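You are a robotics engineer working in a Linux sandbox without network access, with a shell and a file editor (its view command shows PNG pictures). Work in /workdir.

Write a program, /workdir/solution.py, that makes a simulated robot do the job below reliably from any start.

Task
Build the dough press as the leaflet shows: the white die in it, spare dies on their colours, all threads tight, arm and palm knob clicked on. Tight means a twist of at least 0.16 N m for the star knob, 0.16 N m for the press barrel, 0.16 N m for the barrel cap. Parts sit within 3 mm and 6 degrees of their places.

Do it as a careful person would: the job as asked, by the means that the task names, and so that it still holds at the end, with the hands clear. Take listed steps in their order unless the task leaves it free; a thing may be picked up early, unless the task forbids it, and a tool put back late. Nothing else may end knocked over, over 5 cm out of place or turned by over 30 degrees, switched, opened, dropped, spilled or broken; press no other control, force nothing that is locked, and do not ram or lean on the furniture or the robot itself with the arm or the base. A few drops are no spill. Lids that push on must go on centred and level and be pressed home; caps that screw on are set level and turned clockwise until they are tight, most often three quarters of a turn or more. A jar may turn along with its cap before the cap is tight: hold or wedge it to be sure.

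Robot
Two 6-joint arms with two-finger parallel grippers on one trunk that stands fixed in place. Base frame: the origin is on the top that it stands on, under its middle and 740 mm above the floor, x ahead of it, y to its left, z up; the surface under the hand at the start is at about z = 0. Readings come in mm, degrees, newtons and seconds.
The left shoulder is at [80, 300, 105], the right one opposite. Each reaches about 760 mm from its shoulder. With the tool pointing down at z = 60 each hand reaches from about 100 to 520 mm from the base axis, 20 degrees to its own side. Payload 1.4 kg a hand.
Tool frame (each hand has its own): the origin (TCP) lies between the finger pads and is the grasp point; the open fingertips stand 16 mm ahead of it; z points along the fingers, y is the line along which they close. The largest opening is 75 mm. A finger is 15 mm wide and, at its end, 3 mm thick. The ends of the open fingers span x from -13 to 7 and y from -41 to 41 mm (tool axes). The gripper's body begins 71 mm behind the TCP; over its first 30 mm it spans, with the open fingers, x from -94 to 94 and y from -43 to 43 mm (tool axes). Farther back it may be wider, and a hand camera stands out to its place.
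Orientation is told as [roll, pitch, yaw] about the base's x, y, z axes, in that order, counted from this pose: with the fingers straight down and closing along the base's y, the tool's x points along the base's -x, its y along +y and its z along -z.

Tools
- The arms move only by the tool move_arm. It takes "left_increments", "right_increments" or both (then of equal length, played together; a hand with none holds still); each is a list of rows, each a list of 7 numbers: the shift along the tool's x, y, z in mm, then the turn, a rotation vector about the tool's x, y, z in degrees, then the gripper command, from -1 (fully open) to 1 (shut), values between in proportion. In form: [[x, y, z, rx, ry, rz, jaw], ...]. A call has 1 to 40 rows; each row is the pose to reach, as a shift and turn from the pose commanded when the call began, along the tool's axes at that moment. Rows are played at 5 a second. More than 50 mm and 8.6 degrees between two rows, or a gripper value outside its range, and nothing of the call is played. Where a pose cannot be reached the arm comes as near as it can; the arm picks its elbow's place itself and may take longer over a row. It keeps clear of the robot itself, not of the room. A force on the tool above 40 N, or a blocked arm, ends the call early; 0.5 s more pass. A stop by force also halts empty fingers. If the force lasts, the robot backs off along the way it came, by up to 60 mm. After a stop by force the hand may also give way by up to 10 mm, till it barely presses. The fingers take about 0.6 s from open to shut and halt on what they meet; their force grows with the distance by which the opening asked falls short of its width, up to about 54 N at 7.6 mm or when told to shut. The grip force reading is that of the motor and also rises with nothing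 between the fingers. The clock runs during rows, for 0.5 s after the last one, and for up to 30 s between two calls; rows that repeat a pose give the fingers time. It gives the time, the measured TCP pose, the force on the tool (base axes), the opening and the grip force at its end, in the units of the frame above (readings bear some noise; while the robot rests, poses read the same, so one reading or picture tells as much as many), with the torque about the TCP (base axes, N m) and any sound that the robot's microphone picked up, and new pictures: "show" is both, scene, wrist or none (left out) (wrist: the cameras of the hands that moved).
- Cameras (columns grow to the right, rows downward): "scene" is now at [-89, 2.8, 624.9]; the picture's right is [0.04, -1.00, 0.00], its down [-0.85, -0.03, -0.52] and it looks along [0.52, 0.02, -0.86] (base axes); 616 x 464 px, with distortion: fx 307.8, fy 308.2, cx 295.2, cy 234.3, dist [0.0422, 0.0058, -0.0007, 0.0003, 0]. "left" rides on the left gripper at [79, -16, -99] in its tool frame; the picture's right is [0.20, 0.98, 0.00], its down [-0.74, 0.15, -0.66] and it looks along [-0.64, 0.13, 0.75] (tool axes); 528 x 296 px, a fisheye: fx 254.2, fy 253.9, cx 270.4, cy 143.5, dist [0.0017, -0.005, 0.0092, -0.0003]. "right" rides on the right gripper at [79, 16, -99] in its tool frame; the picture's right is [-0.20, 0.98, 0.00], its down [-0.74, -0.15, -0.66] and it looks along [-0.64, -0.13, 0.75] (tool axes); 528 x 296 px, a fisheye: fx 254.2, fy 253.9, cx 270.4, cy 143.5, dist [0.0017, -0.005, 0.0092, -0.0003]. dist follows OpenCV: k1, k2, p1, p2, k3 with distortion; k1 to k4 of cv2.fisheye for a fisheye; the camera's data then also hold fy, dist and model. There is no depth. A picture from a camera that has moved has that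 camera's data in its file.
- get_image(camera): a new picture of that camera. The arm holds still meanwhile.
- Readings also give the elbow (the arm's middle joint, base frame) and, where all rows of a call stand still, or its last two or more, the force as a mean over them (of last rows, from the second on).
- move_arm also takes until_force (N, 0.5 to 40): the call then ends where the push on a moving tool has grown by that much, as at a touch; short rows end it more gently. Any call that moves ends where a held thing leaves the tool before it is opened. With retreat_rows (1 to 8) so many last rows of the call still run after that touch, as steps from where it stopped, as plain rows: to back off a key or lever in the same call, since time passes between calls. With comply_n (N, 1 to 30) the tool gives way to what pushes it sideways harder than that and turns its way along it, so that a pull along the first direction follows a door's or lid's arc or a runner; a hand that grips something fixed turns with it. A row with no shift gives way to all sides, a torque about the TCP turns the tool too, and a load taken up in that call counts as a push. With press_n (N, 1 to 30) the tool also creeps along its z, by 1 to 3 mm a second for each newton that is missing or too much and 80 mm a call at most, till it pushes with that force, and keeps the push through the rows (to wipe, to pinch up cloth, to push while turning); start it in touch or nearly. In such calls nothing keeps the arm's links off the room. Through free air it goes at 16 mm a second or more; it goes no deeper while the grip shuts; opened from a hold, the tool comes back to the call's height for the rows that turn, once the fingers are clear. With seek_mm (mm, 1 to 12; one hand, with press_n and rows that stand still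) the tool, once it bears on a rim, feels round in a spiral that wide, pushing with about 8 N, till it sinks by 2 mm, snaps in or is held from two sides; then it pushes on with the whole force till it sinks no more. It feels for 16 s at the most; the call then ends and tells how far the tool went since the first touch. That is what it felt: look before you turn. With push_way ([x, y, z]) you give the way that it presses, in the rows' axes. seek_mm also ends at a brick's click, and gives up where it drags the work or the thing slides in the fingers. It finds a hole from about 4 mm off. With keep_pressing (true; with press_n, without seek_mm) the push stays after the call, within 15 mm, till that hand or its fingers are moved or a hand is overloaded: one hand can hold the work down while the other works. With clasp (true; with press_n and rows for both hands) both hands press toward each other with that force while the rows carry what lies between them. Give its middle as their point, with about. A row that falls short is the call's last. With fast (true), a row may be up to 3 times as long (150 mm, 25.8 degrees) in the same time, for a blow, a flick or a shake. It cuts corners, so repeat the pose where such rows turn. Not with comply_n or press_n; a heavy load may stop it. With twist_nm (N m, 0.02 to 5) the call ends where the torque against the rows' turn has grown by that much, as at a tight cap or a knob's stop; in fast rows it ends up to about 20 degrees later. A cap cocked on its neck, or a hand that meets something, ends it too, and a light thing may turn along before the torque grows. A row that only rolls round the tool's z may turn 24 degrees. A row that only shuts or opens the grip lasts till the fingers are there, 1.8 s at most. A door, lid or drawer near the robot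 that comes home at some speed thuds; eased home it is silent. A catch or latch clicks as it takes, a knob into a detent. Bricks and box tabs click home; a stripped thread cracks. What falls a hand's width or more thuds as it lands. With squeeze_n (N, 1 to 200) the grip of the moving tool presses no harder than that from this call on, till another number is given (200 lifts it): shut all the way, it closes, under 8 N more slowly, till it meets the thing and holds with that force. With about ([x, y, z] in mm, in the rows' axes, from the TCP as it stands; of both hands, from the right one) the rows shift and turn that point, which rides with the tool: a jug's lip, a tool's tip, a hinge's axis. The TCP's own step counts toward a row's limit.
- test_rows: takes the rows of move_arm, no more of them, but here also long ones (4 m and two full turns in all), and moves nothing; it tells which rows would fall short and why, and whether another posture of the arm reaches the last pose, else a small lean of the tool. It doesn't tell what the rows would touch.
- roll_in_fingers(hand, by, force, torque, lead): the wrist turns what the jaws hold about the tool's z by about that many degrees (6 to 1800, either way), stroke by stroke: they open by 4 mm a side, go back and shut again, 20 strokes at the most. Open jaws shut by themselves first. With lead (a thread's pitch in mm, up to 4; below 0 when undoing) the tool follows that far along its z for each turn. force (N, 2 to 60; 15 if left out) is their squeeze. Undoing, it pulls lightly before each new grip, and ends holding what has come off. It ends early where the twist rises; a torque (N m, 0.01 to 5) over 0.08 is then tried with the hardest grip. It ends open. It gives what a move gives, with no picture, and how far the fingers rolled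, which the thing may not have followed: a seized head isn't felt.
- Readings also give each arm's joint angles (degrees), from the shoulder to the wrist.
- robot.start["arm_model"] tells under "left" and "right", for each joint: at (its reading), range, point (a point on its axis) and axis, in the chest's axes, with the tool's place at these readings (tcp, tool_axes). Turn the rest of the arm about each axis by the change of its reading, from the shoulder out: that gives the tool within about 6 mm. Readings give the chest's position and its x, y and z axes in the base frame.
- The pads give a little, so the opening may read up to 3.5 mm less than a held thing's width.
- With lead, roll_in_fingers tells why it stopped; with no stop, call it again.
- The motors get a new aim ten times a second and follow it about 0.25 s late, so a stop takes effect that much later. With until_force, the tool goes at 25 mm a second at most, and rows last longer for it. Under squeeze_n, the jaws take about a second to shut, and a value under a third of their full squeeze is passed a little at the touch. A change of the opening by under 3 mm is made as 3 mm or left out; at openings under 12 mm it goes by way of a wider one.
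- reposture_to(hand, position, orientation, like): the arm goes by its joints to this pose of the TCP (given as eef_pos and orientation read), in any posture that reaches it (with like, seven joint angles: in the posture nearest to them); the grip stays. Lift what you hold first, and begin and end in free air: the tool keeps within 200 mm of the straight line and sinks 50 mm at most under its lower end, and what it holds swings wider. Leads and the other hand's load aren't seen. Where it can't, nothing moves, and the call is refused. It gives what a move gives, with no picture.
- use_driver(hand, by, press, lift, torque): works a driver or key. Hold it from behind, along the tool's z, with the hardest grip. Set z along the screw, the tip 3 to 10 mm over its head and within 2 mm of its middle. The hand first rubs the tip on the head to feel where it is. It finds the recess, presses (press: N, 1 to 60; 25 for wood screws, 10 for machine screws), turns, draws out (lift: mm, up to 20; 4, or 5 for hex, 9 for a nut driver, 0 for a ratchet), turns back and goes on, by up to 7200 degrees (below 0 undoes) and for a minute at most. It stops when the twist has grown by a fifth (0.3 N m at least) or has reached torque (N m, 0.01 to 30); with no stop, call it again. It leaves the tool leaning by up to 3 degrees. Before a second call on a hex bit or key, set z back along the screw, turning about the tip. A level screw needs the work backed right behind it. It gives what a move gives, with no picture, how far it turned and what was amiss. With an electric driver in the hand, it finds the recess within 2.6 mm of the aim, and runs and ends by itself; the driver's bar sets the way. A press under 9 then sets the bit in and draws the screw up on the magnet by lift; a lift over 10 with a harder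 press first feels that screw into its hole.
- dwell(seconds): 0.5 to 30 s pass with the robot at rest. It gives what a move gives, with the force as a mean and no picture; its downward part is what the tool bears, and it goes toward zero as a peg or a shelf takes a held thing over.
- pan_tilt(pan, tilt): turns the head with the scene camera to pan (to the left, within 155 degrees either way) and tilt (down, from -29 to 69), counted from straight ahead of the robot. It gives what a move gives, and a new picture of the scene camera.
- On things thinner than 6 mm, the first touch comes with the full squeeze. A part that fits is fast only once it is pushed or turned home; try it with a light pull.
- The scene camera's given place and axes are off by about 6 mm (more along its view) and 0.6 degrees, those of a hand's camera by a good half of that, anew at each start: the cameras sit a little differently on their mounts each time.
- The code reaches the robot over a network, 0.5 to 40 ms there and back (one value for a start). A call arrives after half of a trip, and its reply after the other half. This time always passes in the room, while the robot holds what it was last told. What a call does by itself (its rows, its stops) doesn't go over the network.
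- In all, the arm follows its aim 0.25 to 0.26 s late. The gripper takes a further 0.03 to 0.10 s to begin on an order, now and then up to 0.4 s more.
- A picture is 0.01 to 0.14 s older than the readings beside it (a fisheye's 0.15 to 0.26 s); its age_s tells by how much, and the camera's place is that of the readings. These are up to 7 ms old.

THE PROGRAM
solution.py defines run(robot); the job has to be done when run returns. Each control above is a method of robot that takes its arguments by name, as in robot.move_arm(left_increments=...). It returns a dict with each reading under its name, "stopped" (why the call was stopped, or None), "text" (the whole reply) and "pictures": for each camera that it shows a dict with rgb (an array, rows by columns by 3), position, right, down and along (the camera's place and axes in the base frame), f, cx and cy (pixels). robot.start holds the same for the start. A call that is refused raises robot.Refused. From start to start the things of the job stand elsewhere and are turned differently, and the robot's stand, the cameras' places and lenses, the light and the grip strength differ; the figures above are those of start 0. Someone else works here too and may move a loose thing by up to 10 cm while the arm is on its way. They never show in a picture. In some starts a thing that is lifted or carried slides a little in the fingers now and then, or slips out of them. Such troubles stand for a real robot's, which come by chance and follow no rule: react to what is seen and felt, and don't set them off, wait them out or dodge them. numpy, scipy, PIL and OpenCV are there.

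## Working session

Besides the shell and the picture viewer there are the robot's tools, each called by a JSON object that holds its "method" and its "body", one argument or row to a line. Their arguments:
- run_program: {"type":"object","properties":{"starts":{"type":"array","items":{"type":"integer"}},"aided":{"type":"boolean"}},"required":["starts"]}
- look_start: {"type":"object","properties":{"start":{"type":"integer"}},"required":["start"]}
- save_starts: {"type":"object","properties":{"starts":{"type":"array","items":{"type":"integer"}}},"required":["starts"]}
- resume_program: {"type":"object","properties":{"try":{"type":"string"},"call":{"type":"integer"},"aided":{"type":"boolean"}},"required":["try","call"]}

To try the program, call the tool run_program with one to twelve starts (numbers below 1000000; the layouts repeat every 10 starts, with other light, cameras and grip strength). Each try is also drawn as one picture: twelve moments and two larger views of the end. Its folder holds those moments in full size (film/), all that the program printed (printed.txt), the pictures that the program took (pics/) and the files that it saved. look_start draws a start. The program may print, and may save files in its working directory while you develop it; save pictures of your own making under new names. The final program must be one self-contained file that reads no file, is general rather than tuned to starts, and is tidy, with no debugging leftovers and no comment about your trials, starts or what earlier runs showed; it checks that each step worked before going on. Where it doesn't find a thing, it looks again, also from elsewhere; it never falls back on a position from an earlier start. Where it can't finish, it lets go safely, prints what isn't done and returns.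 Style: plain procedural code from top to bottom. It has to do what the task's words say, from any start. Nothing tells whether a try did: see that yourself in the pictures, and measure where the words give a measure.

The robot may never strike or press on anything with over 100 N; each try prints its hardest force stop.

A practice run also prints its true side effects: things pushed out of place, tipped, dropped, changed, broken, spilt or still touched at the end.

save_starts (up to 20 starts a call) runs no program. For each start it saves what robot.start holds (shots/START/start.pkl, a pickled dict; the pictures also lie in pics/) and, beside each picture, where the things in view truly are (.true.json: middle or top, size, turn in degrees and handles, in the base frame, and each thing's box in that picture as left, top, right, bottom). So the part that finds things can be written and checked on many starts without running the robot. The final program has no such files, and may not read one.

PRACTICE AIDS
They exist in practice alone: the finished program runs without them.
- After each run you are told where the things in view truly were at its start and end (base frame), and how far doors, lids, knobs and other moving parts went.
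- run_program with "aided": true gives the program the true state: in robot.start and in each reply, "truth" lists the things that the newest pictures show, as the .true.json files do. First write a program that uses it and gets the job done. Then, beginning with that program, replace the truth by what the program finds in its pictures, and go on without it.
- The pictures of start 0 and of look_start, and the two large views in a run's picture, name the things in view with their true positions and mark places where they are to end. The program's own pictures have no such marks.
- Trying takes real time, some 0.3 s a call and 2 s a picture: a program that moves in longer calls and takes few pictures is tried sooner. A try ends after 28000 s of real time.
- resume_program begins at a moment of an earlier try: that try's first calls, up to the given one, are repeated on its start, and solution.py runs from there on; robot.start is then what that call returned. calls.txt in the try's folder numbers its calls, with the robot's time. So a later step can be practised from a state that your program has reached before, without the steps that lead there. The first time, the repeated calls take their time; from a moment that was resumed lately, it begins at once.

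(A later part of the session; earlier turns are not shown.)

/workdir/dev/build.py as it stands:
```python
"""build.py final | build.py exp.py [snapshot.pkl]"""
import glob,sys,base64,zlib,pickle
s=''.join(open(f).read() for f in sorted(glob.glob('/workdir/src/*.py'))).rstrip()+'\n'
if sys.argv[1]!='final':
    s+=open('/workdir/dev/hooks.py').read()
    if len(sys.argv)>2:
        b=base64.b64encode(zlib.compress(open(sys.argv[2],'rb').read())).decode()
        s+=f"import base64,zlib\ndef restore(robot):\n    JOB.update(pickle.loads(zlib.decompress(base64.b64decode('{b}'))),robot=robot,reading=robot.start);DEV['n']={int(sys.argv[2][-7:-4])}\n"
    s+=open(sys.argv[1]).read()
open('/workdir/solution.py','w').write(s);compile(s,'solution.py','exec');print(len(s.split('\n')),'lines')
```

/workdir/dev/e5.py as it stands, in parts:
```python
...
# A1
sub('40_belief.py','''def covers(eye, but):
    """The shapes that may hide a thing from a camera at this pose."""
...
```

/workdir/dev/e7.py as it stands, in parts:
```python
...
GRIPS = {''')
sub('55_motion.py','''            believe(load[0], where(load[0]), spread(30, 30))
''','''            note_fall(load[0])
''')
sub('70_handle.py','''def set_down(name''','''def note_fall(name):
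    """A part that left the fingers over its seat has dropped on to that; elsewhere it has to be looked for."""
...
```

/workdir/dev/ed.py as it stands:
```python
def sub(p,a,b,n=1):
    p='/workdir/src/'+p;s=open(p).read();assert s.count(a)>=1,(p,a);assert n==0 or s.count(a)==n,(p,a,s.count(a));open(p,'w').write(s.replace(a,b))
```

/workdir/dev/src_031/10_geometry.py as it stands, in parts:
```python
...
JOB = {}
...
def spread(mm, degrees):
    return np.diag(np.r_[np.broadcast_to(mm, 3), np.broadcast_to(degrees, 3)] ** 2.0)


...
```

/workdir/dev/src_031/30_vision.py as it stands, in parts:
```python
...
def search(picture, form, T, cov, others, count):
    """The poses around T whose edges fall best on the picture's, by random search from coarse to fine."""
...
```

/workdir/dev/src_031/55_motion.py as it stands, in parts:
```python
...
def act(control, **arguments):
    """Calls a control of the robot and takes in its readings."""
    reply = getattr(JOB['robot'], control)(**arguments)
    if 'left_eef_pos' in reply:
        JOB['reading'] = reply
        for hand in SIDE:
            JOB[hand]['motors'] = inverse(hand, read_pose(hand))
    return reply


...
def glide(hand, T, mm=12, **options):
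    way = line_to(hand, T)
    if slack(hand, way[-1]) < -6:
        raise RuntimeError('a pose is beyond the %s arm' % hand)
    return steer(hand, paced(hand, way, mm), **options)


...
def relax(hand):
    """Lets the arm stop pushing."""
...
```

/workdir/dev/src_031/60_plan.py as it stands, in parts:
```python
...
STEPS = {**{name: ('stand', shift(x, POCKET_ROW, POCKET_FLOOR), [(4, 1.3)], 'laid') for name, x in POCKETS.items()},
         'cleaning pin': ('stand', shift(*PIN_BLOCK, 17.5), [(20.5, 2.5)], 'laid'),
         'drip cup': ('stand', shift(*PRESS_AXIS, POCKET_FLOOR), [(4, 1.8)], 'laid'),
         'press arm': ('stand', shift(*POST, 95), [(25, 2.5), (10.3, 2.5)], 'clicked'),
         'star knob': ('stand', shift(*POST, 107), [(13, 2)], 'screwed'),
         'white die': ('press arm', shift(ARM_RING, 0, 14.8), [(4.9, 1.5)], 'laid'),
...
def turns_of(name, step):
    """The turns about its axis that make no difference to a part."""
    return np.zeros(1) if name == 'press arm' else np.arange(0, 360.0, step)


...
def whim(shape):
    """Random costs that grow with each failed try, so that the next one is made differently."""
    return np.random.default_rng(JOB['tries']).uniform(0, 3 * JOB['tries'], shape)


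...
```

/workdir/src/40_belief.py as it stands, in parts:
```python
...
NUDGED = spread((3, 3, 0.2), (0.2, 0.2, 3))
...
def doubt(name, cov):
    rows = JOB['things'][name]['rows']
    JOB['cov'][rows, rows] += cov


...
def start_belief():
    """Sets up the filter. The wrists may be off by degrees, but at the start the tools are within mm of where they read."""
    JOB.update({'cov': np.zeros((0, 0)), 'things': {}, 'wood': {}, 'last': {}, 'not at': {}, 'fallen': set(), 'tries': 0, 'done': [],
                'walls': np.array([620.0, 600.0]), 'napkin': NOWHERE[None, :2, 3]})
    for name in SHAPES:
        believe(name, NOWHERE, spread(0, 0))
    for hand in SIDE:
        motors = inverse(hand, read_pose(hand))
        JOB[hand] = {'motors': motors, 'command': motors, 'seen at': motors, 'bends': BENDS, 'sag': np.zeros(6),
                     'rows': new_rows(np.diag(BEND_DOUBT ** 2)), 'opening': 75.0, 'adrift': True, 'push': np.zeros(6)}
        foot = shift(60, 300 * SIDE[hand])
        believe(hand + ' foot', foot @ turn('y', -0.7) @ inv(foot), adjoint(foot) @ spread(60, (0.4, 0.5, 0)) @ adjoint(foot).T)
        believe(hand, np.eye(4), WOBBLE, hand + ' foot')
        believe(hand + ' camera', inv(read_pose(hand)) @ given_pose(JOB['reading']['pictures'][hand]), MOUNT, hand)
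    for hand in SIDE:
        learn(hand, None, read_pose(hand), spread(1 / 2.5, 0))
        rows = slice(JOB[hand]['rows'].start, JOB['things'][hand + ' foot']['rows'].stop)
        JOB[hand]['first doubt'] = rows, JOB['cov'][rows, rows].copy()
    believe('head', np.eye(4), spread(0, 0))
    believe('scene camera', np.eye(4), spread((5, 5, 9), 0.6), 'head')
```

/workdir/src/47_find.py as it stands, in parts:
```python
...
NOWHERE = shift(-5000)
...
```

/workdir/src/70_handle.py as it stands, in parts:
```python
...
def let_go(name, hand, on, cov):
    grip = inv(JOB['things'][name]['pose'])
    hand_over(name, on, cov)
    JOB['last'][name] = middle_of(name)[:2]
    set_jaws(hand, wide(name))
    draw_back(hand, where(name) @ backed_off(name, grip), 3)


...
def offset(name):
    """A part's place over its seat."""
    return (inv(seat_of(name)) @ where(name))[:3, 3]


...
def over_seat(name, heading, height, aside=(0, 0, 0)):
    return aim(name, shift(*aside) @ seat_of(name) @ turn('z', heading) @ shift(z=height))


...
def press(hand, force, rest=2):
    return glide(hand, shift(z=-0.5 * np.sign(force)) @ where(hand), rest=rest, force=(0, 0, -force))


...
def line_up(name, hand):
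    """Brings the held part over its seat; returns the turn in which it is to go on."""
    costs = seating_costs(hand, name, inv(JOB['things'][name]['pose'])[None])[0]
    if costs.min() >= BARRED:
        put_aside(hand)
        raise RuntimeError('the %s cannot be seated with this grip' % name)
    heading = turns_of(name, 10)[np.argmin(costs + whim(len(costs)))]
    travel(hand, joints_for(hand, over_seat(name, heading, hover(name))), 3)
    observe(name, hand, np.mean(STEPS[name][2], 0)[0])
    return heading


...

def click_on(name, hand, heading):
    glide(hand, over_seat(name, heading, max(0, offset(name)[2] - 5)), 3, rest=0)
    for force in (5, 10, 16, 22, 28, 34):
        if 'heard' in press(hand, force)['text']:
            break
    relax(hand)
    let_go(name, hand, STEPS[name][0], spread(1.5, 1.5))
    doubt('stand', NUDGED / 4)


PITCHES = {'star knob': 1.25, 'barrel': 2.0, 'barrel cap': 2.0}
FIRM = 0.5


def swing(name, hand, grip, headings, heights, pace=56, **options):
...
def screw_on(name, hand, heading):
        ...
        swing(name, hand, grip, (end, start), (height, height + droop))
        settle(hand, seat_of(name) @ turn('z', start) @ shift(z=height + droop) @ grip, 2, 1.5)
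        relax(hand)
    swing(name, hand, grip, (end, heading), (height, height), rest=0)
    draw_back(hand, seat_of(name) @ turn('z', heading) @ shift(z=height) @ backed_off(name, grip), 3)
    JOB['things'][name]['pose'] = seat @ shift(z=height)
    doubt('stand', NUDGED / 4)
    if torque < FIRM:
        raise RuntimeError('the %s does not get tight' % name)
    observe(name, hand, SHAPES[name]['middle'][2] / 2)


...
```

```bash
cd /workdir; cat src/10_geometry.py src/20_shapes.py
```

```text
"""Builds the dough press part by part, as its leaflet shows: one hand fits a part while the other watches.

Lengths are in mm, angles in degrees, poses are 4 x 4 matrices in the base frame.
"""
import copy
import itertools
import re

import cv2
import numpy as np
from numpy.linalg import inv, norm
from scipy.spatial import ConvexHull, cKDTree
from scipy.spatial.transform import Rotation

JOB = {}


# ---------------------------------------------------------------- poses

def shift(x=0.0, y=0.0, z=0.0):
    x, y, z = np.broadcast_arrays(x, y, z)
    T = np.tile(np.eye(4), x.shape + (1, 1))
    T[..., 0, 3], T[..., 1, 3], T[..., 2, 3] = x, y, z
    return T


def turn(axis, degrees):
    i = ('xyz'.index(axis) + 1) % 3
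    j = (i + 1) % 3
    a = np.radians(degrees)
    T = np.tile(np.eye(4), np.shape(a) + (1, 1))
    T[..., i, i] = T[..., j, j] = np.cos(a)
    T[..., j, i], T[..., i, j] = np.sin(a), -np.sin(a)
    return T


def apply(T, points):
    return points @ np.swapaxes(T[..., :3, :3], -1, -2) + T[..., None, :3, 3]


def unit(v):
    return v / np.maximum(norm(v, axis=-1, keepdims=True), 1e-9)


def angle(y, x):
    return np.degrees(np.arctan2(y, x))


def twist(v):
    """The pose given by a shift and a rotation vector."""
    v = np.asarray(v, float)
    T = shift(v[..., 0], v[..., 1], v[..., 2])
    T[..., :3, :3] = Rotation.from_rotvec(v[..., 3:], degrees=True).as_matrix()
    return T


def untwist(T):
    return np.concatenate([T[..., :3, 3], Rotation.from_matrix(T[..., :3, :3]).as_rotvec(degrees=True)], -1)


def adjoint(T):
    """Carries a small twist in the frame T over to the frame that T is given in."""
    A = np.zeros((6, 6))
    A[:3, :3] = A[3:, 3:] = T[:3, :3]
    A[:3, 3:] = np.radians(np.cross(T[:3, 3], T[:3, :3].T).T)
    return A


def spread(mm, degrees):
    return np.diag(np.r_[np.broadcast_to(mm, 3), np.broadcast_to(degrees, 3)] ** 2.0)


def lean(T):
    """The angle between a pose's z axis and the vertical."""
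    return angle(np.hypot(T[..., 0, 2], T[..., 1, 2]), T[..., 2, 2])


DOWN = np.diag([-1.0, 1.0, -1.0, 1.0])


# ---------------------------------------------------------------- arm kinematics

SIDE = {'left': 1.0, 'right': -1.0}
SHOULDER, UPPER_ARM, FOREARM, FOREARM_RISE, WRIST, PALM, FINGER_OFFSET = 20.0, 264.0, 245.0, 60.0, 74.0, 166.1, 44.3
LOWEST = np.array([-95.0, -60.0, 26.0, -80.0, 15.0, -112.0])
HIGHEST = np.array([125.0, 105.0, 165.0, 83.0, 165.0, 112.0])


def link_frames(hand, q):
    """The frames of the six joints and of the tool."""
    s, q = SIDE[hand], np.asarray(q, float)
    steps = (shift(60, 300 * s, 105) @ turn('z', -s * q[..., 0]), shift(SHOULDER) @ turn('y', q[..., 1]),
             shift(z=UPPER_ARM) @ turn('y', q[..., 2]), shift(-FOREARM_RISE, 0, FOREARM) @ turn('y', q[..., 3]),
             shift(z=WRIST) @ turn('x', s * (90 - q[..., 4])), turn('z', -s * q[..., 5]), shift(FINGER_OFFSET, 0, PALM))
    return list(itertools.accumulate(steps, np.matmul))


def forward(hand, q):
    return link_frames(hand, q)[-1]


def inverse(hand, T):
    """Joint angles for tool poses; the elbow comes out straight where a pose is too far."""
    s = SIDE[hand]
    T = shift(-60, -300 * s, -105) @ T @ shift(-FINGER_OFFSET, 0, -PALM)
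    swing = angle(T[..., 1, 3], T[..., 0, 3])
    T = shift(-SHOULDER) @ turn('z', -swing) @ T
    pitch = angle(T[..., 0, 2], T[..., 2, 2]) % 360
    aside = -np.degrees(np.arcsin(np.clip(T[..., 1, 2], -1, 1)))
    rest = turn('x', -aside) @ turn('y', -pitch) @ T
    x = T[..., 0, 3] - WRIST * np.sin(np.radians(pitch))
    z = T[..., 2, 3] - WRIST * np.cos(np.radians(pitch))
    length = np.hypot(FOREARM, FOREARM_RISE)
    bend = np.arccos(np.clip((x * x + z * z - UPPER_ARM ** 2 - length ** 2) / (2 * UPPER_ARM * length), -1, 1))
    upper = angle(x, z) - angle(length * np.sin(bend), UPPER_ARM + length * np.cos(bend))
    elbow = np.degrees(bend) + angle(FOREARM_RISE, FOREARM)
    return np.stack([-s * swing, upper, elbow, pitch - upper - elbow, 90 - s * aside,
                     -s * angle(rest[..., 1, 0], rest[..., 0, 0])], -1)


def joint_twists(hand, q):
    """The tool's twist in the base frame per degree of each joint, and each joint's lever to the hand's weight."""
    frames = link_frames(hand, q)
    s = SIDE[hand]
    axes = np.array([F[:3, k] * sign for F, k, sign in zip(frames, (2, 1, 1, 1, 0, 2), (-s, 1, 1, 1, -s, -s))])
    points = np.array([F[:3, 3] for F in frames[:6]])
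    weight = apply(frames[-1], np.array([[-20.0, 0, -85]]))
    levers = (axes * np.cross(weight - points, [0, 0, -0.001])).sum(1)
    return np.c_[np.radians(np.cross(points, axes)), axes].T, levers


# ---------------------------------------------------------------- shapes
# A shape has edges (point, direction, radius of rounding, weight) to match with pictures, and convex solids
# (sign, planes, cylinder) that hide things and are in the way.

def ring(r, z, x=0.0, y=0.0, weight=1.0):
    a = np.linspace(0, 2 * np.pi, int(max(12, 2.2 * r)), endpoint=False)
    c, s, o = np.cos(a), np.sin(a), np.zeros_like(a)
    return np.c_[x + r * c, y + r * s, z + o, -s, c, o, o, o + weight]


def line(p, q, weight=1.0, radius=0.0, gap=3.0):
    p, q = np.array(p, float), np.array(q, float)
    n = int(max(2, norm(q - p) / gap))
    along = (np.arange(n)[:, None] + 0.5) / n
    return np.c_[p + along * (q - p), np.tile(unit(q - p), (n, 1)), np.full(n, radius), np.full(n, weight)]


def flanks(r, z0, z1, x=0.0, y=0.0, weight=1.0):
    return np.vstack([line((x, y, z0), (x, y, z1), weight, k) for k in (r, -r)])


def corners(a, b, x=0.0, y=0.0):
    return [(x + a, y + b), (x - a, y + b), (x - a, y - b), (x + a, y - b)]


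def outline(points, z, weight=1.0, gap=3.0):
    return np.vstack([line((*points[k - 1], z), (*points[k], z), weight, gap=gap) for k in range(len(points))])


def uprights(points, z0, z1, weight=1.0):
    return np.vstack([line((*p, z0), (*p, z1), weight) for p in points])


def drum(r, z0, z1, x=0.0, y=0.0, sign=1):
    return sign, np.array([[0, 0, 1, -z1], [0, 0, -1, z0]], float), (x, y, r)


def hull(points, sign=1):
    return sign, np.unique(ConvexHull(points).equations.round(6), axis=0), None


def prism(points, z0, z1, sign=1):
    return hull([(*p, z) for p in points for z in (z0, z1)], sign)


def shape(edges, solids):
    edges = np.vstack(edges)
    middle = (edges[:, :3].min(0) + edges[:, :3].max(0)) / 2
    size = (norm(edges[:, :3] - middle, axis=1) + abs(edges[:, 6])).max()
    return {'edges': edges, 'solids': solids, 'middle': middle, 'size': size, 'hides itself': True}


def distance(solids, points):
    """How far points lie outside the solids; below 0 inside."""
    out = np.full(points.shape[:-1], np.inf)
    for sign, planes, cylinder in solids:
        d = (points @ planes[:, :3].T + planes[:, 3]).max(-1)
        if cylinder:
            d = np.maximum(d, np.hypot(points[..., 0] - cylinder[0], points[..., 1] - cylinder[1]) - cylinder[2])
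        out = np.minimum(out, d) if sign > 0 else np.maximum(out, -d)
    return out


def blocked(solids, points, eye, grown):
    """Which points the solids, grown by so much, hide from the eye."""
    way = unit(eye - points)
    probes = []
    for sign, planes, cylinder in solids:
        if sign < 0:
            continue
        slope = way @ planes[:, :3].T + 1e-9
        t = -(points @ planes[:, :3].T + planes[:, 3] - grown) / slope
        near, far = np.where(slope < 0, t, 0.6).max(1), np.where(slope > 0, t, np.inf).min(1)
        if cylinder:
            p, d = points[:, :2] - cylinder[:2], way[:, :2]
            a, b = (d * d).sum(1) + 1e-9, (p * d).sum(1)
            root = np.sqrt(np.maximum(b * b - a * ((p * p).sum(1) - (cylinder[2] + grown) ** 2), 0))
            near, far = np.maximum(near, (-b - root) / a), np.minimum(far, (root - b) / a)
        probes += [np.maximum(near, 0.6) + 0.1, far - 0.1]
    t = np.clip(np.stack(probes, 1), 0.6, norm(eye - points, axis=1, keepdims=True))
    return (distance(solids, points[:, None] + t[..., None] * way[:, None]) < grown).any(1)


POCKETS = {'red die': -99.0, 'yellow die': -33.0, 'green die': 33.0, 'blue die': 99.0}
POCKET_ROW, POST, PRESS_AXIS, PIN_BLOCK = -42.0, (-60.0, 36.0), (30.0, 36.0), (112.0, 45.0)
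PLATE_TOP, POCKET_FLOOR, POST_TOP, TENON_TOP, STUD_TOP, BLOCK_TOP = 16.0, 12.0, 93.5, 105.3, 120.0, 38.0


def stand_shape():
    edges = [outline(corners(134, 74), PLATE_TOP, 0.7, 5), ring(27.1, PLATE_TOP, *PRESS_AXIS),
             ring(2.3, BLOCK_TOP, *PIN_BLOCK), flanks(3.75, TENON_TOP, STUD_TOP - 2, *POST)]
    solids = [prism(corners(134, 74), 0, PLATE_TOP), drum(27.1, POCKET_FLOOR, 30, *PRESS_AXIS, -1)]
    for x in POCKETS.values():
        edges += [ring(16.8, 12.1, x, POCKET_ROW, 2), ring(23.85, PLATE_TOP, x, POCKET_ROW)]
        solids.append(drum(23.85, POCKET_FLOOR, 30, x, POCKET_ROW, -1))
    for place, half, z0, z1 in ((POST, 11.5, PLATE_TOP, POST_TOP), (POST, 6.85, POST_TOP, TENON_TOP),
                                (PIN_BLOCK, 8.85, PLATE_TOP, BLOCK_TOP)):
        square = corners(half, half, *place)
        edges += [uprights(square, z0, z1), outline(square, z1), outline(square, z0, 0.5)]
        solids.append(prism(square, 0, z1))
    return shape(edges, solids + [drum(3.75, 0, STUD_TOP, *POST)])


def arm_shape():
    block, bar = corners(15.8, 15.8), corners(21.5, 10.8, 37.3)
    edges = [ring(26.8, 19.7, 90), ring(23.4, 19.7, 90), ring(26.8, 11.5, 90), ring(33, 11.5, 90), ring(33, 0, 90, 0, 0.5),
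             ring(18.7, 14.8, 90), ring(23.4, 14.8, 90, 0, 0.5), ring(18.7, 0, 90, 0, 0.5), outline(block, 11.5, 1.5),
             outline(block, 0, 0.7), uprights(block, 0, 11.5, 0.5), outline(corners(7.35, 7.35), 11.5, 2, 2.5)]
    edges += [line((15.8, y, z), (59, y, z), weight) for y in (10.8, -10.8) for z, weight in ((11.3, 1.5), (0.5, 0.7))]
    solids = [drum(33, 0, 11.5, 90), drum(26.8, 0, 19.7, 90), prism(block, 0, 11.5), prism(bar, 0.5, 11.3),
              drum(23.4, 14.8, 30, 90, 0, -1), drum(18.7, -1, 30, 90, 0, -1), prism(corners(7.35, 7.35), -1, 30, -1)]
    return shape(edges, solids)


def hand_shape(opening):
    edges, solids = [], [prism(corners(54, 50, -42), -130, -66)]
    for s in (1, -1):
        tip = [(x, y, 15.1) for x in (6.7, -5.9) for y in (0, 2.7)]
        knee = [(7.4, 7.1, -12.6), (9.3, 0, -12.6), (-26.1, 0, -12.6), (-26.1, 5, -12.6)]
        root = [(9, 30, -50), (14.5, 30, -70), (14.5, 0, -70), (-90, 0, -62), (-90, 26, -62)]
        slider = [(x, y, z) for x in (16, -60) for y in (-30, 30) for z in (-60, -70)]
        ends = [(-5.9, 0, 15), (-34.4, 0, -24), (6.7, 2.7, 15.1), (7.4, 7.1, -12.6), (7.4, 18.6, -40), (6.7, 0, 15.1)]
        tip, knee, root, slider, ends = ((np.array(p) + (0, opening / 2, 0)) * (1, s, 1) for p in (tip, knee, root, slider, ends))
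        solids += [hull(np.r_[tip, knee]), hull(np.r_[knee, root]), hull(slider)]
        edges += [line(ends[a], ends[b], gap=2.5) for a, b in ((0, 1), (2, 3), (3, 4), (5, 0), (5, 2))]
    return {**shape(edges, solids), 'size': 400.0, 'hides itself': False}


def leaflet_shape():
    sheet = [(-96, -210, 0), (-96, 210, 0), (38, 210, 265), (38, -210, 265)]
    return shape([line(sheet[k - 1], sheet[k], gap=8) for k in range(4)], [hull(sheet + [(97, -210, 0), (97, 210, 0)])])


STAR = np.array([(16.85 + 1.15 * np.cos(6 * a)) * np.array([np.cos(a), np.sin(a)]) for a in np.radians(np.arange(0, 360, 15))])
DIE = shape([ring(22.6, 11.1), ring(22.5, 0.5, weight=0.7), flanks(23, 2, 10)], [drum(22.5, 0.5, 11.1)])
BOARD = shape([outline(corners(125, 125), 8, gap=6)], [prism(corners(125, 125), 0, 8)])
SHAPES = {
    'stand': stand_shape(), 'leaflet': leaflet_shape(), 'left board': BOARD, 'right board': BOARD,
    'holder': shape([ring(22, 30), ring(22, 0)], [drum(22, 0, 30)]),
    'red die': DIE, 'yellow die': DIE, 'green die': DIE, 'blue die': DIE, 'white die': DIE,
    'cleaning pin': shape([ring(6.5, 61), ring(6.5, 21.5), flanks(6.5, 21.5, 61), flanks(1.5, 0, 21, weight=0.4)],
                          [drum(6.5, 21.5, 61), drum(1.5, 0, 22)]),
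    'drip cup': shape([ring(26, 33.7), ring(23.9, 33.7), ring(26, 1, weight=0.5), ring(23.9, 3, weight=0.4), flanks(26, 1, 33)],
                      [drum(26, 0, 33.7), drum(23.9, 3, 40, sign=-1)]),
    'press arm': arm_shape(),
    'star knob': shape([outline(STAR, 19), outline(STAR, 5, 0.7), ring(3.9, 19), ring(10.5, 0), flanks(10.5, 0, 5)]
                       + [flanks(5, 5, 19, *(lobe * 13 / 18)) for lobe in STAR[::4]], [prism(STAR[::4], 5, 19), drum(10.5, 0, 6)]),
    'barrel': shape([ring(30, 0), ring(27.9, 0, weight=0.5), ring(30, 12), flanks(30, 0, 12), flanks(26.5, 12, 85),
                     ring(26.5, 85), ring(24.3, 85, weight=0.7)],
                    [drum(30, 0, 12), drum(26.5, 1, 85), drum(24.3, -1, 90, sign=-1), drum(27.9, -1, 8, sign=-1)]),
    'plunger': shape([ring(23, 10), ring(23, 0, weight=0.5), flanks(23, 0, 10), flanks(4.9, 10, 115), ring(4.9, 115), ring(4.9, 10)],
                     [drum(23, 0, 10), drum(4.9, 0, 115)]),
    'barrel cap': shape([ring(30.2, 16), ring(5.45, 16), ring(30.2, 0, weight=0.6), flanks(30.2, 0, 16)],
                        [drum(30, 0, 16), drum(5.45, -1, 20, sign=-1)]),
    'palm knob': shape([ring(20.1, 17.5), ring(20.1, 29), flanks(20.1, 17.5, 29), ring(14.5, 34, weight=0.4), ring(11.7, 0),
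                        flanks(11.7, 0, 17.5)], [drum(20, 17.5, 29), drum(17, 18, 31.5), drum(14.5, 18, 34), drum(11.7, 0, 18)]),
}
FLAT = ('left board', 'right board', 'holder')
```

```bash
cd /workdir/dev; cp -r ../src src_032; python3 build.py final; python3 -m pyflakes ../solution.py 2>&1 | head; awk 'length>140' ../solution.py | wc -l; grep -n "open(\|pickle\|truth" ../solution.py
```

```text
2069 lines
python3.13: No module named pyflakes
2
```

{"method": "run_program", "body": {
  "starts": [310,313,317,318]
}}

```text
start 310: the program ran to its end; ended at 1206 s after 704 calls; force stops 0; side effects: none; picture: runs/033_start310/film.png
truly, at the start (base frame, mm): dough press stand middle [238.0, 96.0, 60.0], turned -88.0 degrees; green press die middle [331.0, 491.0, 14.0], turned -66.0 degrees; white press die middle [462.0, 448.0, 6.0], turned -173.0 degrees; red press die middle [363.0, 167.0, 6.0], turned -2.0 degrees; blue press die middle [377.0, 312.0, 14.0], turned 180.0 degrees; yellow press die middle [260.0, 379.0, 14.0], turned -180.0 degrees; steel drip cup middle [180.0, 439.0, 25.0], turned -180.0 degrees; cleaning pin middle [183.0, 297.0, 39.0], turned -180.0 degrees; press plunger middle [151.0, -258.0, 66.0], turned -74.0 degrees; press arm middle [333.0, -152.0, 18.0], turned -86.0 degrees; star knob middle [426.0, -310.0, 10.0], turned 154.0 degrees; press barrel middle [245.0, -115.0, 51.0], turned -176.0 degrees; barrel cap middle [194.0, -407.0, 8.0], turned 175.0 degrees; palm knob middle [170.0, -137.0, 25.0], turned -160.0 degrees; die board middle [260.0, 379.0, 15.0], turned -90.0 degrees; dough press leaflet middle [530.0, 125.0, 133.0], turned -90.0 degrees
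truly, at the end (base frame, mm): dough press stand middle [238.0, 97.0, 60.0], turned -88.0 degrees; green press die middle [197.0, 62.0, 18.0], turned -155.0 degrees; red press die middle [193.0, 195.0, 18.0], turned -21.0 degrees; blue press die middle [199.0, -3.0, 18.0], turned 101.0 degrees; yellow press die middle [195.0, 129.0, 18.0], turned 62.0 degrees; steel drip cup middle [274.0, 67.0, 29.0], turned 42.0 degrees; cleaning pin middle [286.0, -14.0, 48.0], turned 81.0 degrees; press plunger middle [275.0, 67.0, 180.0], turned 19.0 degrees; press arm middle [273.0, 104.0, 105.0], turned -88.0 degrees; star knob middle [272.0, 158.0, 117.0], turned -88.0 degrees; press barrel middle [275.0, 68.0, 150.0], turned -153.0 degrees; barrel cap middle [275.0, 68.0, 188.0], turned -123.0 degrees; palm knob middle [275.0, 67.0, 240.0], turned -127.0 degrees
the dough press is built

start 313: the program ran to its end; ended at 1323 s after 748 calls; force stops 0; side effects: none; picture: runs/033_start313/film.png
truly, at the start (base frame, mm): dough press stand middle [283.0, 92.0, 60.0], turned -88.0 degrees; green press die middle [593.0, 360.0, 7.0], turned -98.0 degrees; white press die middle [513.0, 376.0, 6.0], turned -136.0 degrees; red press die middle [412.0, 139.0, 6.0], turned -67.0 degrees; blue press die middle [325.0, 604.0, 6.0], turned 25.0 degrees; yellow press die middle [310.0, 379.0, 14.0], turned -180.0 degrees; steel drip cup middle [309.0, 470.0, 25.0], turned 27.0 degrees; cleaning pin middle [233.0, 297.0, 39.0], turned -180.0 degrees; press plunger middle [222.0, -165.0, 66.0], turned -56.0 degrees; press arm middle [337.0, -149.0, 18.0], turned -67.0 degrees; star knob middle [198.0, -239.0, 18.0], turned -86.0 degrees; press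 barrel middle [286.0, -414.0, 29.0], turned 22.0 degrees; barrel cap middle [544.0, -305.0, 8.0], turned -142.0 degrees; palm knob middle [497.0, -195.0, 17.0], turned 1.0 degrees; die board middle [310.0, 379.0, 15.0], turned -90.0 degrees; press parts board middle [310.0, -206.0, 4.0], turned -90.0 degrees
truly, at the end (base frame, mm): dough press stand middle [283.0, 92.0, 60.0], turned -88.0 degrees; green press die middle [243.0, 57.0, 18.0], turned -146.0 degrees; red press die middle [237.0, 189.0, 18.0], turned -115.0 degrees; blue press die middle [245.0, -8.0, 18.0], turned -2.0 degrees; yellow press die middle [240.0, 123.0, 18.0], turned 103.0 degrees; steel drip cup middle [319.0, 64.0, 29.0], turned -70.0 degrees; cleaning pin middle [333.0, -17.0, 48.0], turned 103.0 degrees; press plunger middle [321.0, 63.0, 180.0], turned -23.0 degrees; press arm middle [319.0, 100.0, 105.0], turned -88.0 degrees; star knob middle [317.0, 154.0, 117.0], turned 63.0 degrees; press barrel middle [320.0, 64.0, 150.0], turned -113.0 degrees; barrel cap middle [320.0, 64.0, 188.0], turned -69.0 degrees; palm knob middle [321.0, 63.0, 240.0], turned 23.0 degrees
the dough press is built

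start 317: the program ran to its end; ended at 1347 s after 767 calls; force stops 0; side effects: none; picture: runs/033_start317/film.png
truly, at the start (base frame, mm): dough press stand middle [212.0, 98.0, 60.0], turned -86.0 degrees; green press die middle [298.0, 314.0, 14.0], turned -1.0 degrees; white press die middle [340.0, 379.0, 14.0], turned 180.0 degrees; red press die middle [259.0, 484.0, 14.0], turned 94.0 degrees; blue press die middle [369.0, 550.0, 6.0], turned -37.0 degrees; yellow press die middle [260.0, 379.0, 14.0], turned 180.0 degrees; steel drip cup middle [464.0, 396.0, 17.0], turned 133.0 degrees; cleaning pin middle [183.0, 297.0, 39.0], turned 180.0 degrees; press plunger middle [206.0, -102.0, 66.0], turned -106.0 degrees; press arm middle [355.0, -142.0, 18.0], turned 64.0 degrees; star knob middle [247.0, -309.0, 18.0], turned -160.0 degrees; press barrel middle [448.0, -379.0, 29.0], turned 121.0 degrees; barrel cap middle [90.0, -145.0, 8.0], turned -179.0 degrees; palm knob middle [157.0, -317.0, 25.0], turned -160.0 degrees; press parts board middle [260.0, -206.0, 4.0], turned -90.0 degrees; die board middle [260.0, 379.0, 15.0], turned -90.0 degrees
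truly, at the end (base frame, mm): dough press stand middle [295.0, 77.0, 60.0], turned -91.0 degrees; green press die middle [253.0, 45.0, 18.0], turned -42.0 degrees; red press die middle [255.0, 178.0, 18.0], turned -67.0 degrees; blue press die middle [250.0, -21.0, 18.0], turned -118.0 degrees; yellow press die middle [254.0, 111.0, 18.0], turned 58.0 degrees; steel drip cup middle [330.0, 47.0, 29.0], turned 22.0 degrees; cleaning pin middle [337.0, -36.0, 48.0], turned 89.0 degrees; press plunger middle [332.0, 45.0, 180.0], turned -86.0 degrees; press arm middle [332.0, 83.0, 105.0], turned -91.0 degrees; star knob middle [333.0, 136.0, 117.0], turned -82.0 degrees; press barrel middle [331.0, 46.0, 150.0], turned -107.0 degrees; barrel cap middle [331.0, 46.0, 188.0], turned -100.0 degrees; palm knob middle [332.0, 46.0, 240.0], turned 39.0 degrees
the dough press is built

start 318: the program ran to its end; ended at 1256 s after 705 calls; force stops 0; side effects: none; picture: runs/033_start318/film.png
truly, at the start (base frame, mm): dough press stand middle [225.0, 99.0, 60.0], turned -89.0 degrees; green press die middle [536.0, 373.0, 7.0], turned -10.0 degrees; white press die middle [425.0, 395.0, 6.0], turned 105.0 degrees; red press die middle [413.0, 569.0, 6.0], turned -165.0 degrees; blue press die middle [237.0, 564.0, 6.0], turned -79.0 degrees; yellow press die middle [260.0, 379.0, 14.0], turned 180.0 degrees; steel drip cup middle [180.0, 439.0, 25.0], turned 180.0 degrees; cleaning pin middle [183.0, 297.0, 39.0], turned 180.0 degrees; press plunger middle [302.0, -404.0, 58.0], turned -141.0 degrees; press arm middle [427.0, -177.0, 16.0], turned 3.0 degrees; star knob middle [420.0, -269.0, 13.0], turned 124.0 degrees; press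 barrel middle [298.0, -143.0, 37.0], turned -65.0 degrees; barrel cap middle [131.0, -150.0, 13.0], turned -69.0 degrees; palm knob middle [372.0, -18.0, 17.0], turned 97.0 degrees; press parts board middle [281.0, -206.0, 4.0], turned -88.0 degrees; die board middle [260.0, 379.0, 15.0], turned -90.0 degrees
truly, at the end (base frame, mm): dough press stand middle [224.0, 99.0, 60.0], turned -90.0 degrees; green press die middle [182.0, 65.0, 18.0], turned 124.0 degrees; red press die middle [182.0, 198.0, 18.0], turned 85.0 degrees; blue press die middle [182.0, 1.0, 18.0], turned -160.0 degrees; yellow press die middle [183.0, 133.0, 18.0], turned 62.0 degrees; steel drip cup middle [260.0, 68.0, 29.0], turned 40.0 degrees; cleaning pin middle [268.0, -13.0, 48.0], turned 78.0 degrees; press plunger middle [260.0, 69.0, 180.0], turned -62.0 degrees; press arm middle [260.0, 105.0, 105.0], turned -91.0 degrees; star knob middle [261.0, 159.0, 117.0], turned -130.0 degrees; press barrel middle [260.0, 69.0, 150.0], turned -98.0 degrees; barrel cap middle [260.0, 69.0, 188.0], turned 74.0 degrees; palm knob middle [260.0, 69.0, 240.0], turned 96.0 degrees
the dough press is built
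```

View /workdir/runs/033_start317/film.png

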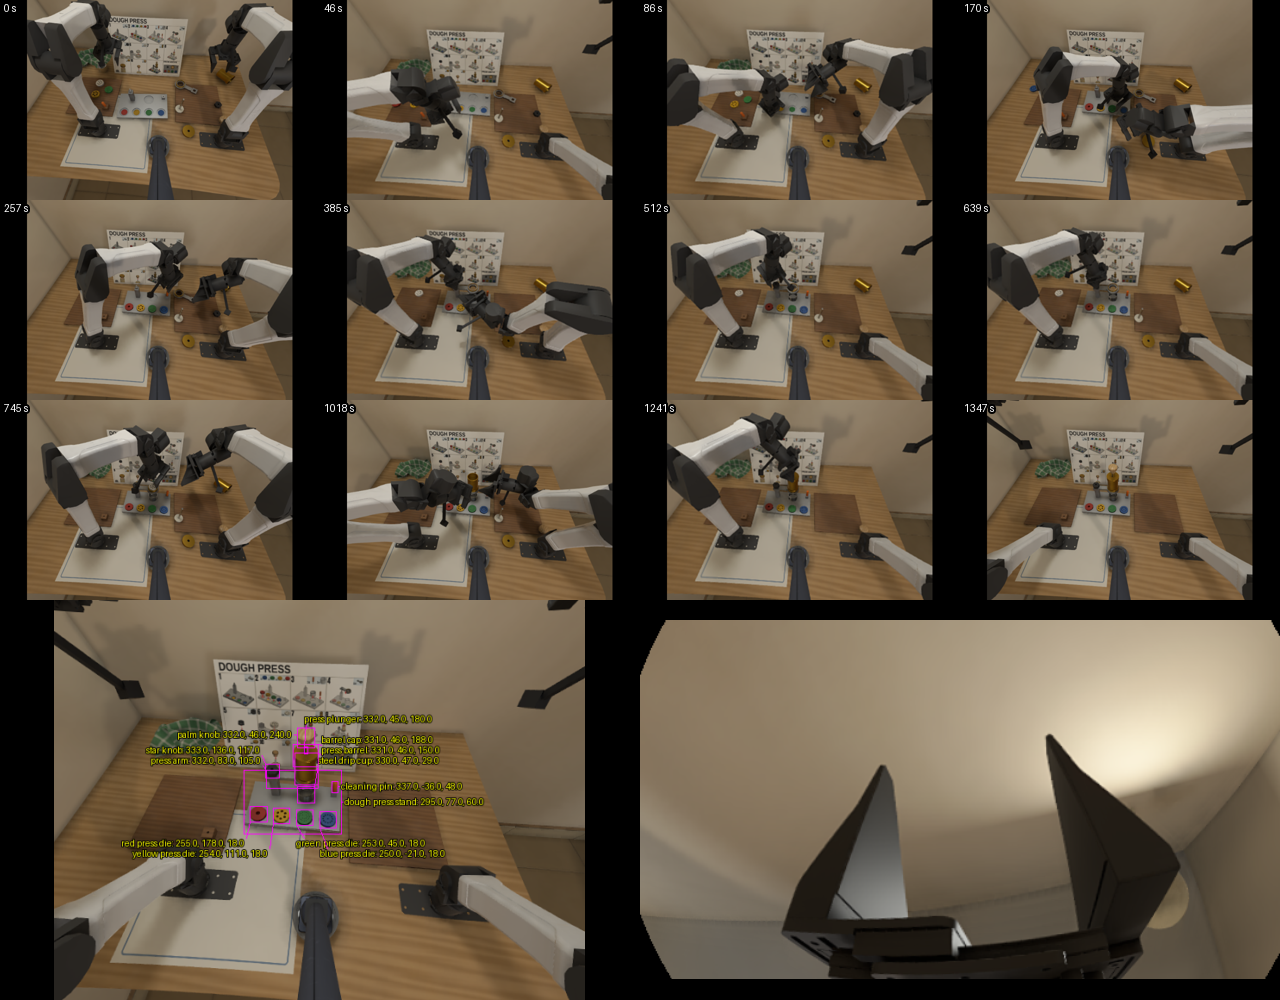

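```bash
cd /workdir/runs; for d in 028_* 030_* 032_*; do echo "== $d"; awk '/>> fit_part/{p=$5" "$6} /want/{w=$0} /heard/{h=$0; sub(/.*op [0-9.]* /,"",h); getline; x=$0; sub(/.*got/,"got",x); sub(/tilt.*f /,"f ",x); sub(/lead.*/,"",x); sub(/.*got/,"got",w); sub(/tilt.*f /,"f ",w); sub(/lead.*/,"",w); print p, "|", substr(h,1,50), "| before", w, "| after", x}' $d/log.txt | cut -c1-220; done
```

```text
== 028_start260
press arm | heard: snap | before got [ 2.  -1.7  2. ] f [  0   0 -16]  | after got [ 1.5 -3.  -1.2] f [  0   0 -22] 
palm knob | heard: snap | before got [ 2.  -0.9  3.1] f [  0   0 -16]  | after got [ 2.4 -1.  -0.8] f [  0   0 -22] 
== 028_start263
press arm | heard: snap | before got [0.8 1.  1.6] f [  0   0 -16]  | after got [-0.3  0.9  0.3] f [  0   0 -22] 
palm knob | heard: snap | before got [0.8 0.4 4.7] f [  0   0 -16]  | after got [-0.3  0.1  3.2] f [  0   0 -22] 
== 028_start265
press arm | heard: snap | before got [1.8 0.6 0.6] f [ 0  0 -5]  | after got [ 1.6  1.1 -0. ] f [  0   0 -10] 
star knob | heard: thud | before got [-7.3 -8.9  7. ] f [ 0.   0.  -0.3]  | after [648 1000s]    move l 16 {'fast': True} [261.3 151.5 127.7] e [ 31.  -2. 105.  83.  97. 104.] F [-3.8, 3.9, -2.8] [0.02, -0.06, -0.08] op 
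== 028_start268
press arm | heard: snap | before got [0.8 1.5 1.5] f [  0   0 -10]  | after got [1.  0.9 1. ] f [  0   0 -16] 
palm knob | heard: snap | before got [1.1 1.8 4.8] f [  0   0 -16]  | after got [ 1.4  1.6 -0.5] f [  0   0 -22] 
== 030_start275
press arm | heard: snap | before got [0.3 1.1 1.8] f [  0   0 -10]  | after got [0.9 1.7 1.3] f [  0   0 -16] 
palm knob | heard: snap | before got [ 1.9 -0.1  3.2] f [  0   0 -16]  | after got [ 2.6 -0.4 -2.2] f [  0   0 -22] 
== 030_start276
press arm | heard: snap | before got [0.8 0.6 0.9] f [  0   0 -10]  | after got [1.3 0.9 0.7] f [  0   0 -16] 
palm knob | heard: snap | before got [-1.4 -1.2  4.5] f [  0   0 -16]  | after got [-1.9 -2.1 -0.7] f [  0   0 -22] 
== 030_start285
press arm | heard: snap | before got [1.1 0.7 1.7] f [  0   0 -10]  | after got [1.2 1.1 1.3] f [  0   0 -16] 
palm knob | heard: snap | before got [-0.   0.2  4.2] f [  0   0 -16]  | after got [0.9 0.4 2.3] f [  0   0 -22] 
== 030_start286
press arm | heard: snap | before got [0.7 0.7 2. ] f [  0   0 -10]  | after got [0.6 0.2 1.3] f [  0   0 -16] 
palm knob | heard: snap | before got [-0.7 -0.9  4.1] f [  0   0 -16]  | after got [-0.5 -1.8 -1.3] f [  0   0 -22] 
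== 032_start301
press arm | heard: snap | before got [1.5 0.9 1.7] f [  0   0 -16]  | after got [ 0.9 -0.7 -0.2] f [  0   0 -22] 
palm knob | heard: snap | before got [0.4 0.1 4.5] f [  0   0 -16]  | after got [0.1 0.5 1.6] f [  0   0 -22] 
== 032_start302
press arm | heard: snap | before got [-0.1 -0.8  1.4] f [  0   0 -10]  | after got [ 1.2 -0.2  0.7] f [  0   0 -16] 
palm knob | heard: snap | before got [ 1.4 -0.9  1.1] f [  0   0 -16]  | after got [ 1.9 -1.2 -0.6] f [  0   0 -22] 
== 032_start304
press arm | heard: snap | before got [0.4 1.1 1.8] f [  0   0 -16]  | after got [0.3 0.4 0.6] f [  0   0 -22] 
palm knob | heard: snap | before got [ 0.6 -0.9  5. ] f [  0   0 -16]  | after got [-0.1 -0.9  3. ] f [  0   0 -22] 
== 032_start309
press arm | heard: snap | before got [0.7 0.2 1.9] f [ 0  0 -5]  | after got [-0.4  1.6  0.7] f [  0   0 -10] 
palm knob | heard: snap | before got [0.4 0.2 3.5] f [  0   0 -16]  | after got [-0.6  3.   1.2] f [  0   0 -22] 
```

```bash
cd /workdir/dev; export OMP_NUM_THREADS=1; grep -n "snap\|heard" sim.py | head; cat > /tmp/e.py <<'EOF'
from ed import sub
sub('55_motion.py','''    """Calls a control of the robot and takes in its readings."""
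    reply = getattr(JOB['robot'], control)(**arguments)
''','''    """Calls a control of the robot and takes in its readings and sounds."""
    reply = getattr(JOB['robot'], control)(**arguments)
    JOB['snapped'] |= bool(re.search('heard:.*(snap|click)', reply.get('text', '')))
''')
sub('40_belief.py',"""'napkin': NOWHERE[None, :2, 3]})""","""'napkin': NOWHERE[None, :2, 3], 'snapped': False})""")
sub('70_handle.py','''    heading = turns_of(name, 10)[np.argmin(costs + whim(len(costs)))]
''','''    heading = turns_of(name, 10)[np.argmin(costs + whim(len(costs)))]
    JOB['snapped'] = False
''')
sub('70_handle.py','''def click_on(name, hand, heading):
    glide(hand, over_seat(name, heading, max(0, offset(name)[2] - 5)), 3, rest=0)
    for force in (5, 10, 16, 22, 28, 34):
        if 'heard' in press(hand, force)['text']:
            break
    relax(hand)
    let_go(name, hand, STEPS[name][0], spread(1.5, 1.5))
    doubt('stand', NUDGED / 4)
''','''def click_on(name, hand, heading):
    """Presses ever harder till the part is heard to snap on."""
    glide(hand, over_seat(name, heading, max(0, offset(name)[2] - 5)), 3, rest=0)
    for force in (5, 10, 16, 22, 28, 34):
        press(hand, force)
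        if JOB['snapped']:
            break
    relax(hand)
    let_go(name, hand, STEPS[name][0], spread(1.5, 1.5))
    doubt('stand', NUDGED / 4)
    if not JOB['snapped']:
        raise RuntimeError('the %s does not click on' % name)
    print('the %s clicked on' % name)
''')
sub('70_handle.py','''        raise RuntimeError('the %s does not get tight' % name)
''','''        raise RuntimeError('the %s does not get tight' % name)
    print('the %s is tight: %.2f N m at the wrist' % (name, torque))
''')
EOF
PYTHONPATH=. python3 /tmp/e.py; python3 build.py f1.py; grep -h "heard" ../runs/03*/log.txt | sed 's/.*heard/heard/' | sort | uniq -c; grep -c "heard" ../runs/*/log.txt | head -0; awk 'length>140{print FILENAME": "FNR}' ../src/*.py; (python3 sim.py 111 | tail -9) & (python3 sim.py 212 | tail -9); wait
```

```text
68:                            if d[2,3]<-8 and STEPS[n][3]=='clicked': s.text='heard: snap'
2190 lines
     16 heard: snap
      4 heard: thud
      1 heard: thud / stops so far: 1 / stopped in row 1 (left hand): the arm was blocked; the commanded pose is now the measured one
      1 heard: thud / stops so far: 1, the hardest at 55 N
../src/47_find.py: 22
../src/47_find.py: 24
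the press arm clicked on
the star knob is tight: 0.60 N m at the wrist
the barrel is tight: 0.60 N m at the wrist
[513] TROUBLE ('barrel cap',) missed the barrel cap
the barrel cap is tight: 0.60 N m at the wrist
the palm knob clicked on
the dough press is built
[622] real 93 s, sim 834 s, cpu 91 s
{}
the press arm clicked on
the star knob is tight: 0.60 N m at the wrist
the barrel is tight: 0.60 N m at the wrist
[533] TROUBLE ('barrel cap',) missed the barrel cap
the barrel cap is tight: 0.60 N m at the wrist
the palm knob clicked on
the dough press is built
[641] real 106 s, sim 902 s, cpu 105 s
{}
```

```bash
cd /workdir/dev; export OMP_NUM_THREADS=1; sed -n 1,200p sim.py | cut -c1-220 | sed -n 30,125p; ls /tmp/sim* -d
```

```text
            on=[abs(apply(inv(W[b]),np.r_[p,0][None])[0,:2]).max()-125 for b in('left board','right board')]
            if min(abs(np.array(on)))<15: continue
            z=8*(min(on)<0);P=shift(*p,z)@turn('z',rng.uniform(0,360))
            P=P@shift(z=29)@turn('y',93)@shift(z=-42.5) if n=='barrel' and rng.random()<.9 else P@shift(-53.5*(n=='press arm'))
            pts=apply(P,SHAPES[n]['edges'][::3,:3])
            if min(G['distance'](SHAPES[o]['solids'],apply(inv(W[o]),pts)).min() for o in placed)>28 and G['distance'](G['TRUNK']['solids'],pts).min()>22: break
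        W[n]=P;placed.append(n)
    print({n:W[n][:2,3].round().astype(int).tolist() for n in W},file=open('layout.txt','w'))
seat=lambda n:W[STEPS[n][0]]@STEPS[n][1]
class Robot:
    class Refused(Exception): pass
    def __init__(s):
        s.r=dict(R);s.start=dict(R);s.T={};s.q={};s.held={};s.left={};s.cam={};s.eye=G['given_pose'](R['pictures']['scene']);s.sp=R['pictures']['scene'];s.text=''
        for h in SIDE:
            a,b,c=R[h+'_orientation'];s.T[h]=shift(*R[h+'_eef_pos'])@turn('z',c)@turn('y',b)@turn('x',a)@DOWN;s.q[h]=inverse(h,s.T[h]);s.cam[h]=inv(s.T[h])@G['given_pose'](R['pictures'][h])
    def tool(s,h): return forward(h,s.q[h]+G['bend_terms'](h,s.q[h],inverse(h,s.T[h])-s.q[h])@G['BENDS'])
    def out(s,stopped=None,**k):
        for h in s.T: T=forward(h,s.q[h]);s.r[h+'_eef_pos']=T[:3,3].tolist();s.r[h+'_orientation']=Rotation.from_matrix((T@DOWN)[:3,:3]).as_euler('xyz',degrees=True).tolist()
        s.r.pop('pictures',0);t=s.text;s.text='';return dict(s.r,text=t,stopped=stopped,truth=[],**k)
    def move_arm(s,**k):
        stop=None
        for h in s.T:
            if h+'_increments' in k:
                w=np.array(k[h+'_increments']);T0=s.T[h];s.r['time']+=.2*len(w)+.5;s.r[h+'_wrist_torque']=[0,0,0.05]
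                st=untwist(inv(twist(np.r_[np.zeros((1,6)),w[:-1,:6]]))@twist(w[:,:6]));lim=3 if k.get('fast') else 1
                if norm(st[:,:3],axis=1).max()>50*lim or norm(st[:,3:],axis=1).max()>8.6*lim or abs(w[:,6]).max()>1: raise s.Refused('rows too long')
                for row in w:
                    s.T[h]=T0@twist(row[:6]);c=inverse(h,s.T[h]);before=s.tool(h);q0=s.q[h]
                    if h in s.held: c=c-G['lead_for'](h,s.q[h],0)
                    s.q[h]=np.clip(s.q[h],c-LAG,c+LAG)
                    if h in s.held:
                        n,g=s.held[h];d=inv(seat(n))@s.tool(h)@g;floor=0
                        if norm(d[:2,3])<12 and d[2,3]<30 and n in PITCHES:
                            s.left.setdefault(n,5.9);e=inv(before)@s.tool(h);r=angle(*(s.tool(h)@inv(before))[1::-1,0]);s.left[n]=s.left[n]+min(r,0)*PITCHES[n]/360;floor=max(s.left[n],0)
                            if s.left[n]<0:
                                s.r[h+'_wrist_torque']=[0,0,.6]
                                if 'twist_nm' in k: stop='the torque grew'
                        if norm(d[:2,3])<(40 if d[2,3]<0 else 12) and d[2,3]<floor and d[2,3]>-80 and (n,'near') in s.left:
                            if d[2,3]<-8 and STEPS[n][3]=='clicked': s.text='heard: snap'
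                            s.q[h]=s.q[h]+inverse(h,seat(n)@shift(z=floor)@inv(shift(*d[:3,3]))@d@inv(g))-inverse(h,s.tool(h))
                        if norm(d[:2,3])<5 and d[2,3]<20: s.left[n,'near']=1
                        W[n]=s.tool(h)@g
                        if stop: s.T[h]=forward(h,s.q[h]);break
                o=(1-w[-1,6])*37.5
                if o<1 and h not in s.held:
                    T=s.tool(h);c=[(norm(apply(inv(T)@W[n],np.array([g['pose']@[0,0,g['depth'],1]])[:,:3])[0]-(0,0,g['depth'])),n,g['width']) for n in GRIPS for g in GRIPS[n]];d,n,wd=min(c)
                    if d<8: s.held[h]=(n,inv(T)@W[n]);s.r[h+'_opening']=wd-1
                    else: s.r[h+'_opening']=0
                elif o>1:
                    s.r[h+'_opening']=o
                    if h in s.held:
                        n,g=s.held.pop(h);d=inv(seat(n))@W[n];yaw=turn('z',angle(d[1,0],d[0,0]))
                        if norm(d[:2,3])<9: W[n]=seat(n)@yaw@shift(z=max(0,s.left.get(n,0)))
                        else: W[n]=shift(*W[n][:2,3],G['support'](*W[n][:2,3])[0][0])@turn('z',angle(W[n][1,0],W[n][0,0]))
        return s.out(stop)
    def reposture_to(s,hand,**k): s.T[hand]=forward(hand,s.q[hand]);s.r['time']+=1;return s.out()
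    def test_rows(s,**k): return {'text':'ok'}
    def pan_tilt(s,**k): s.r['time']+=1;return s.out(pictures={'scene':s.sp})
    def get_image(s,camera): return {'pictures':{camera:R['pictures'][camera]},'text':'','stopped':None}
rb=Robot()
def eye(c): return rb.eye if c=='scene camera' else rb.tool(c.split()[0])@rb.cam[c.split()[0]]
def match(name,picture,leeway):
    c=picture['camera'];T,_,cov=G['relative'](name,c);form=G['form_of'](name)
    if name in SIDE: true=inv(rb.cam[name])
    else: true=inv(eye(c))@W[name]
    if len(G['visible'](picture,form,T,[]))<12: return None
    I=np.diag([9,9,9,4,4,4.]);d=untwist(inv(T)@true)
    if name in STEPS and name!='press arm': true=true@turn('z',-angle(*(inv(T)@true)[1::-1,0]));I[5,5]=0;d=untwist(inv(T)@true)
    st=d@inv(2*cov+leeway+spread(.7,.5))@d
    return {'pose':true,'information':I,'pull':np.zeros(6),'match':.9 if st<20 else .2,'amount':50,'strain':st,'pixels':np.zeros((1,2)),'hits':np.ones(1)}
def scan(picture,names):
    for n in names:
        if G['lost'](n) and n in W: G['believe'](n,W[n],spread((50,50,.5),(1,1,10)));G['learn'](n,picture['camera'],inv(eye(picture['camera']))@W[n],np.eye(6)/4)
    if not G['lost']('cleaning pin') and G['lost']('holder'): G['believe']('holder',shift(*W['cleaning pin'][:2,3]),spread(0,0))
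G['_match']=match;G['_scan']=scan;G['chart_napkin']=lambda p:0;G['chart_walls']=lambda p:JOB.update(walls=WALLS);G['flush_pics']=lambda:G['DEV'].update(pics=[])
G['DEV']['most']=12;G['take_in']=G['_take_in']
G['run'](rb)
print({n:(inv(seat(n))@W[n])[:3,3].round(1).tolist() for n in STEPS if norm((inv(seat(n))@W[n])[:3,3])>.5})ls: cannot access '/tmp/sim*': No such file or directory
```

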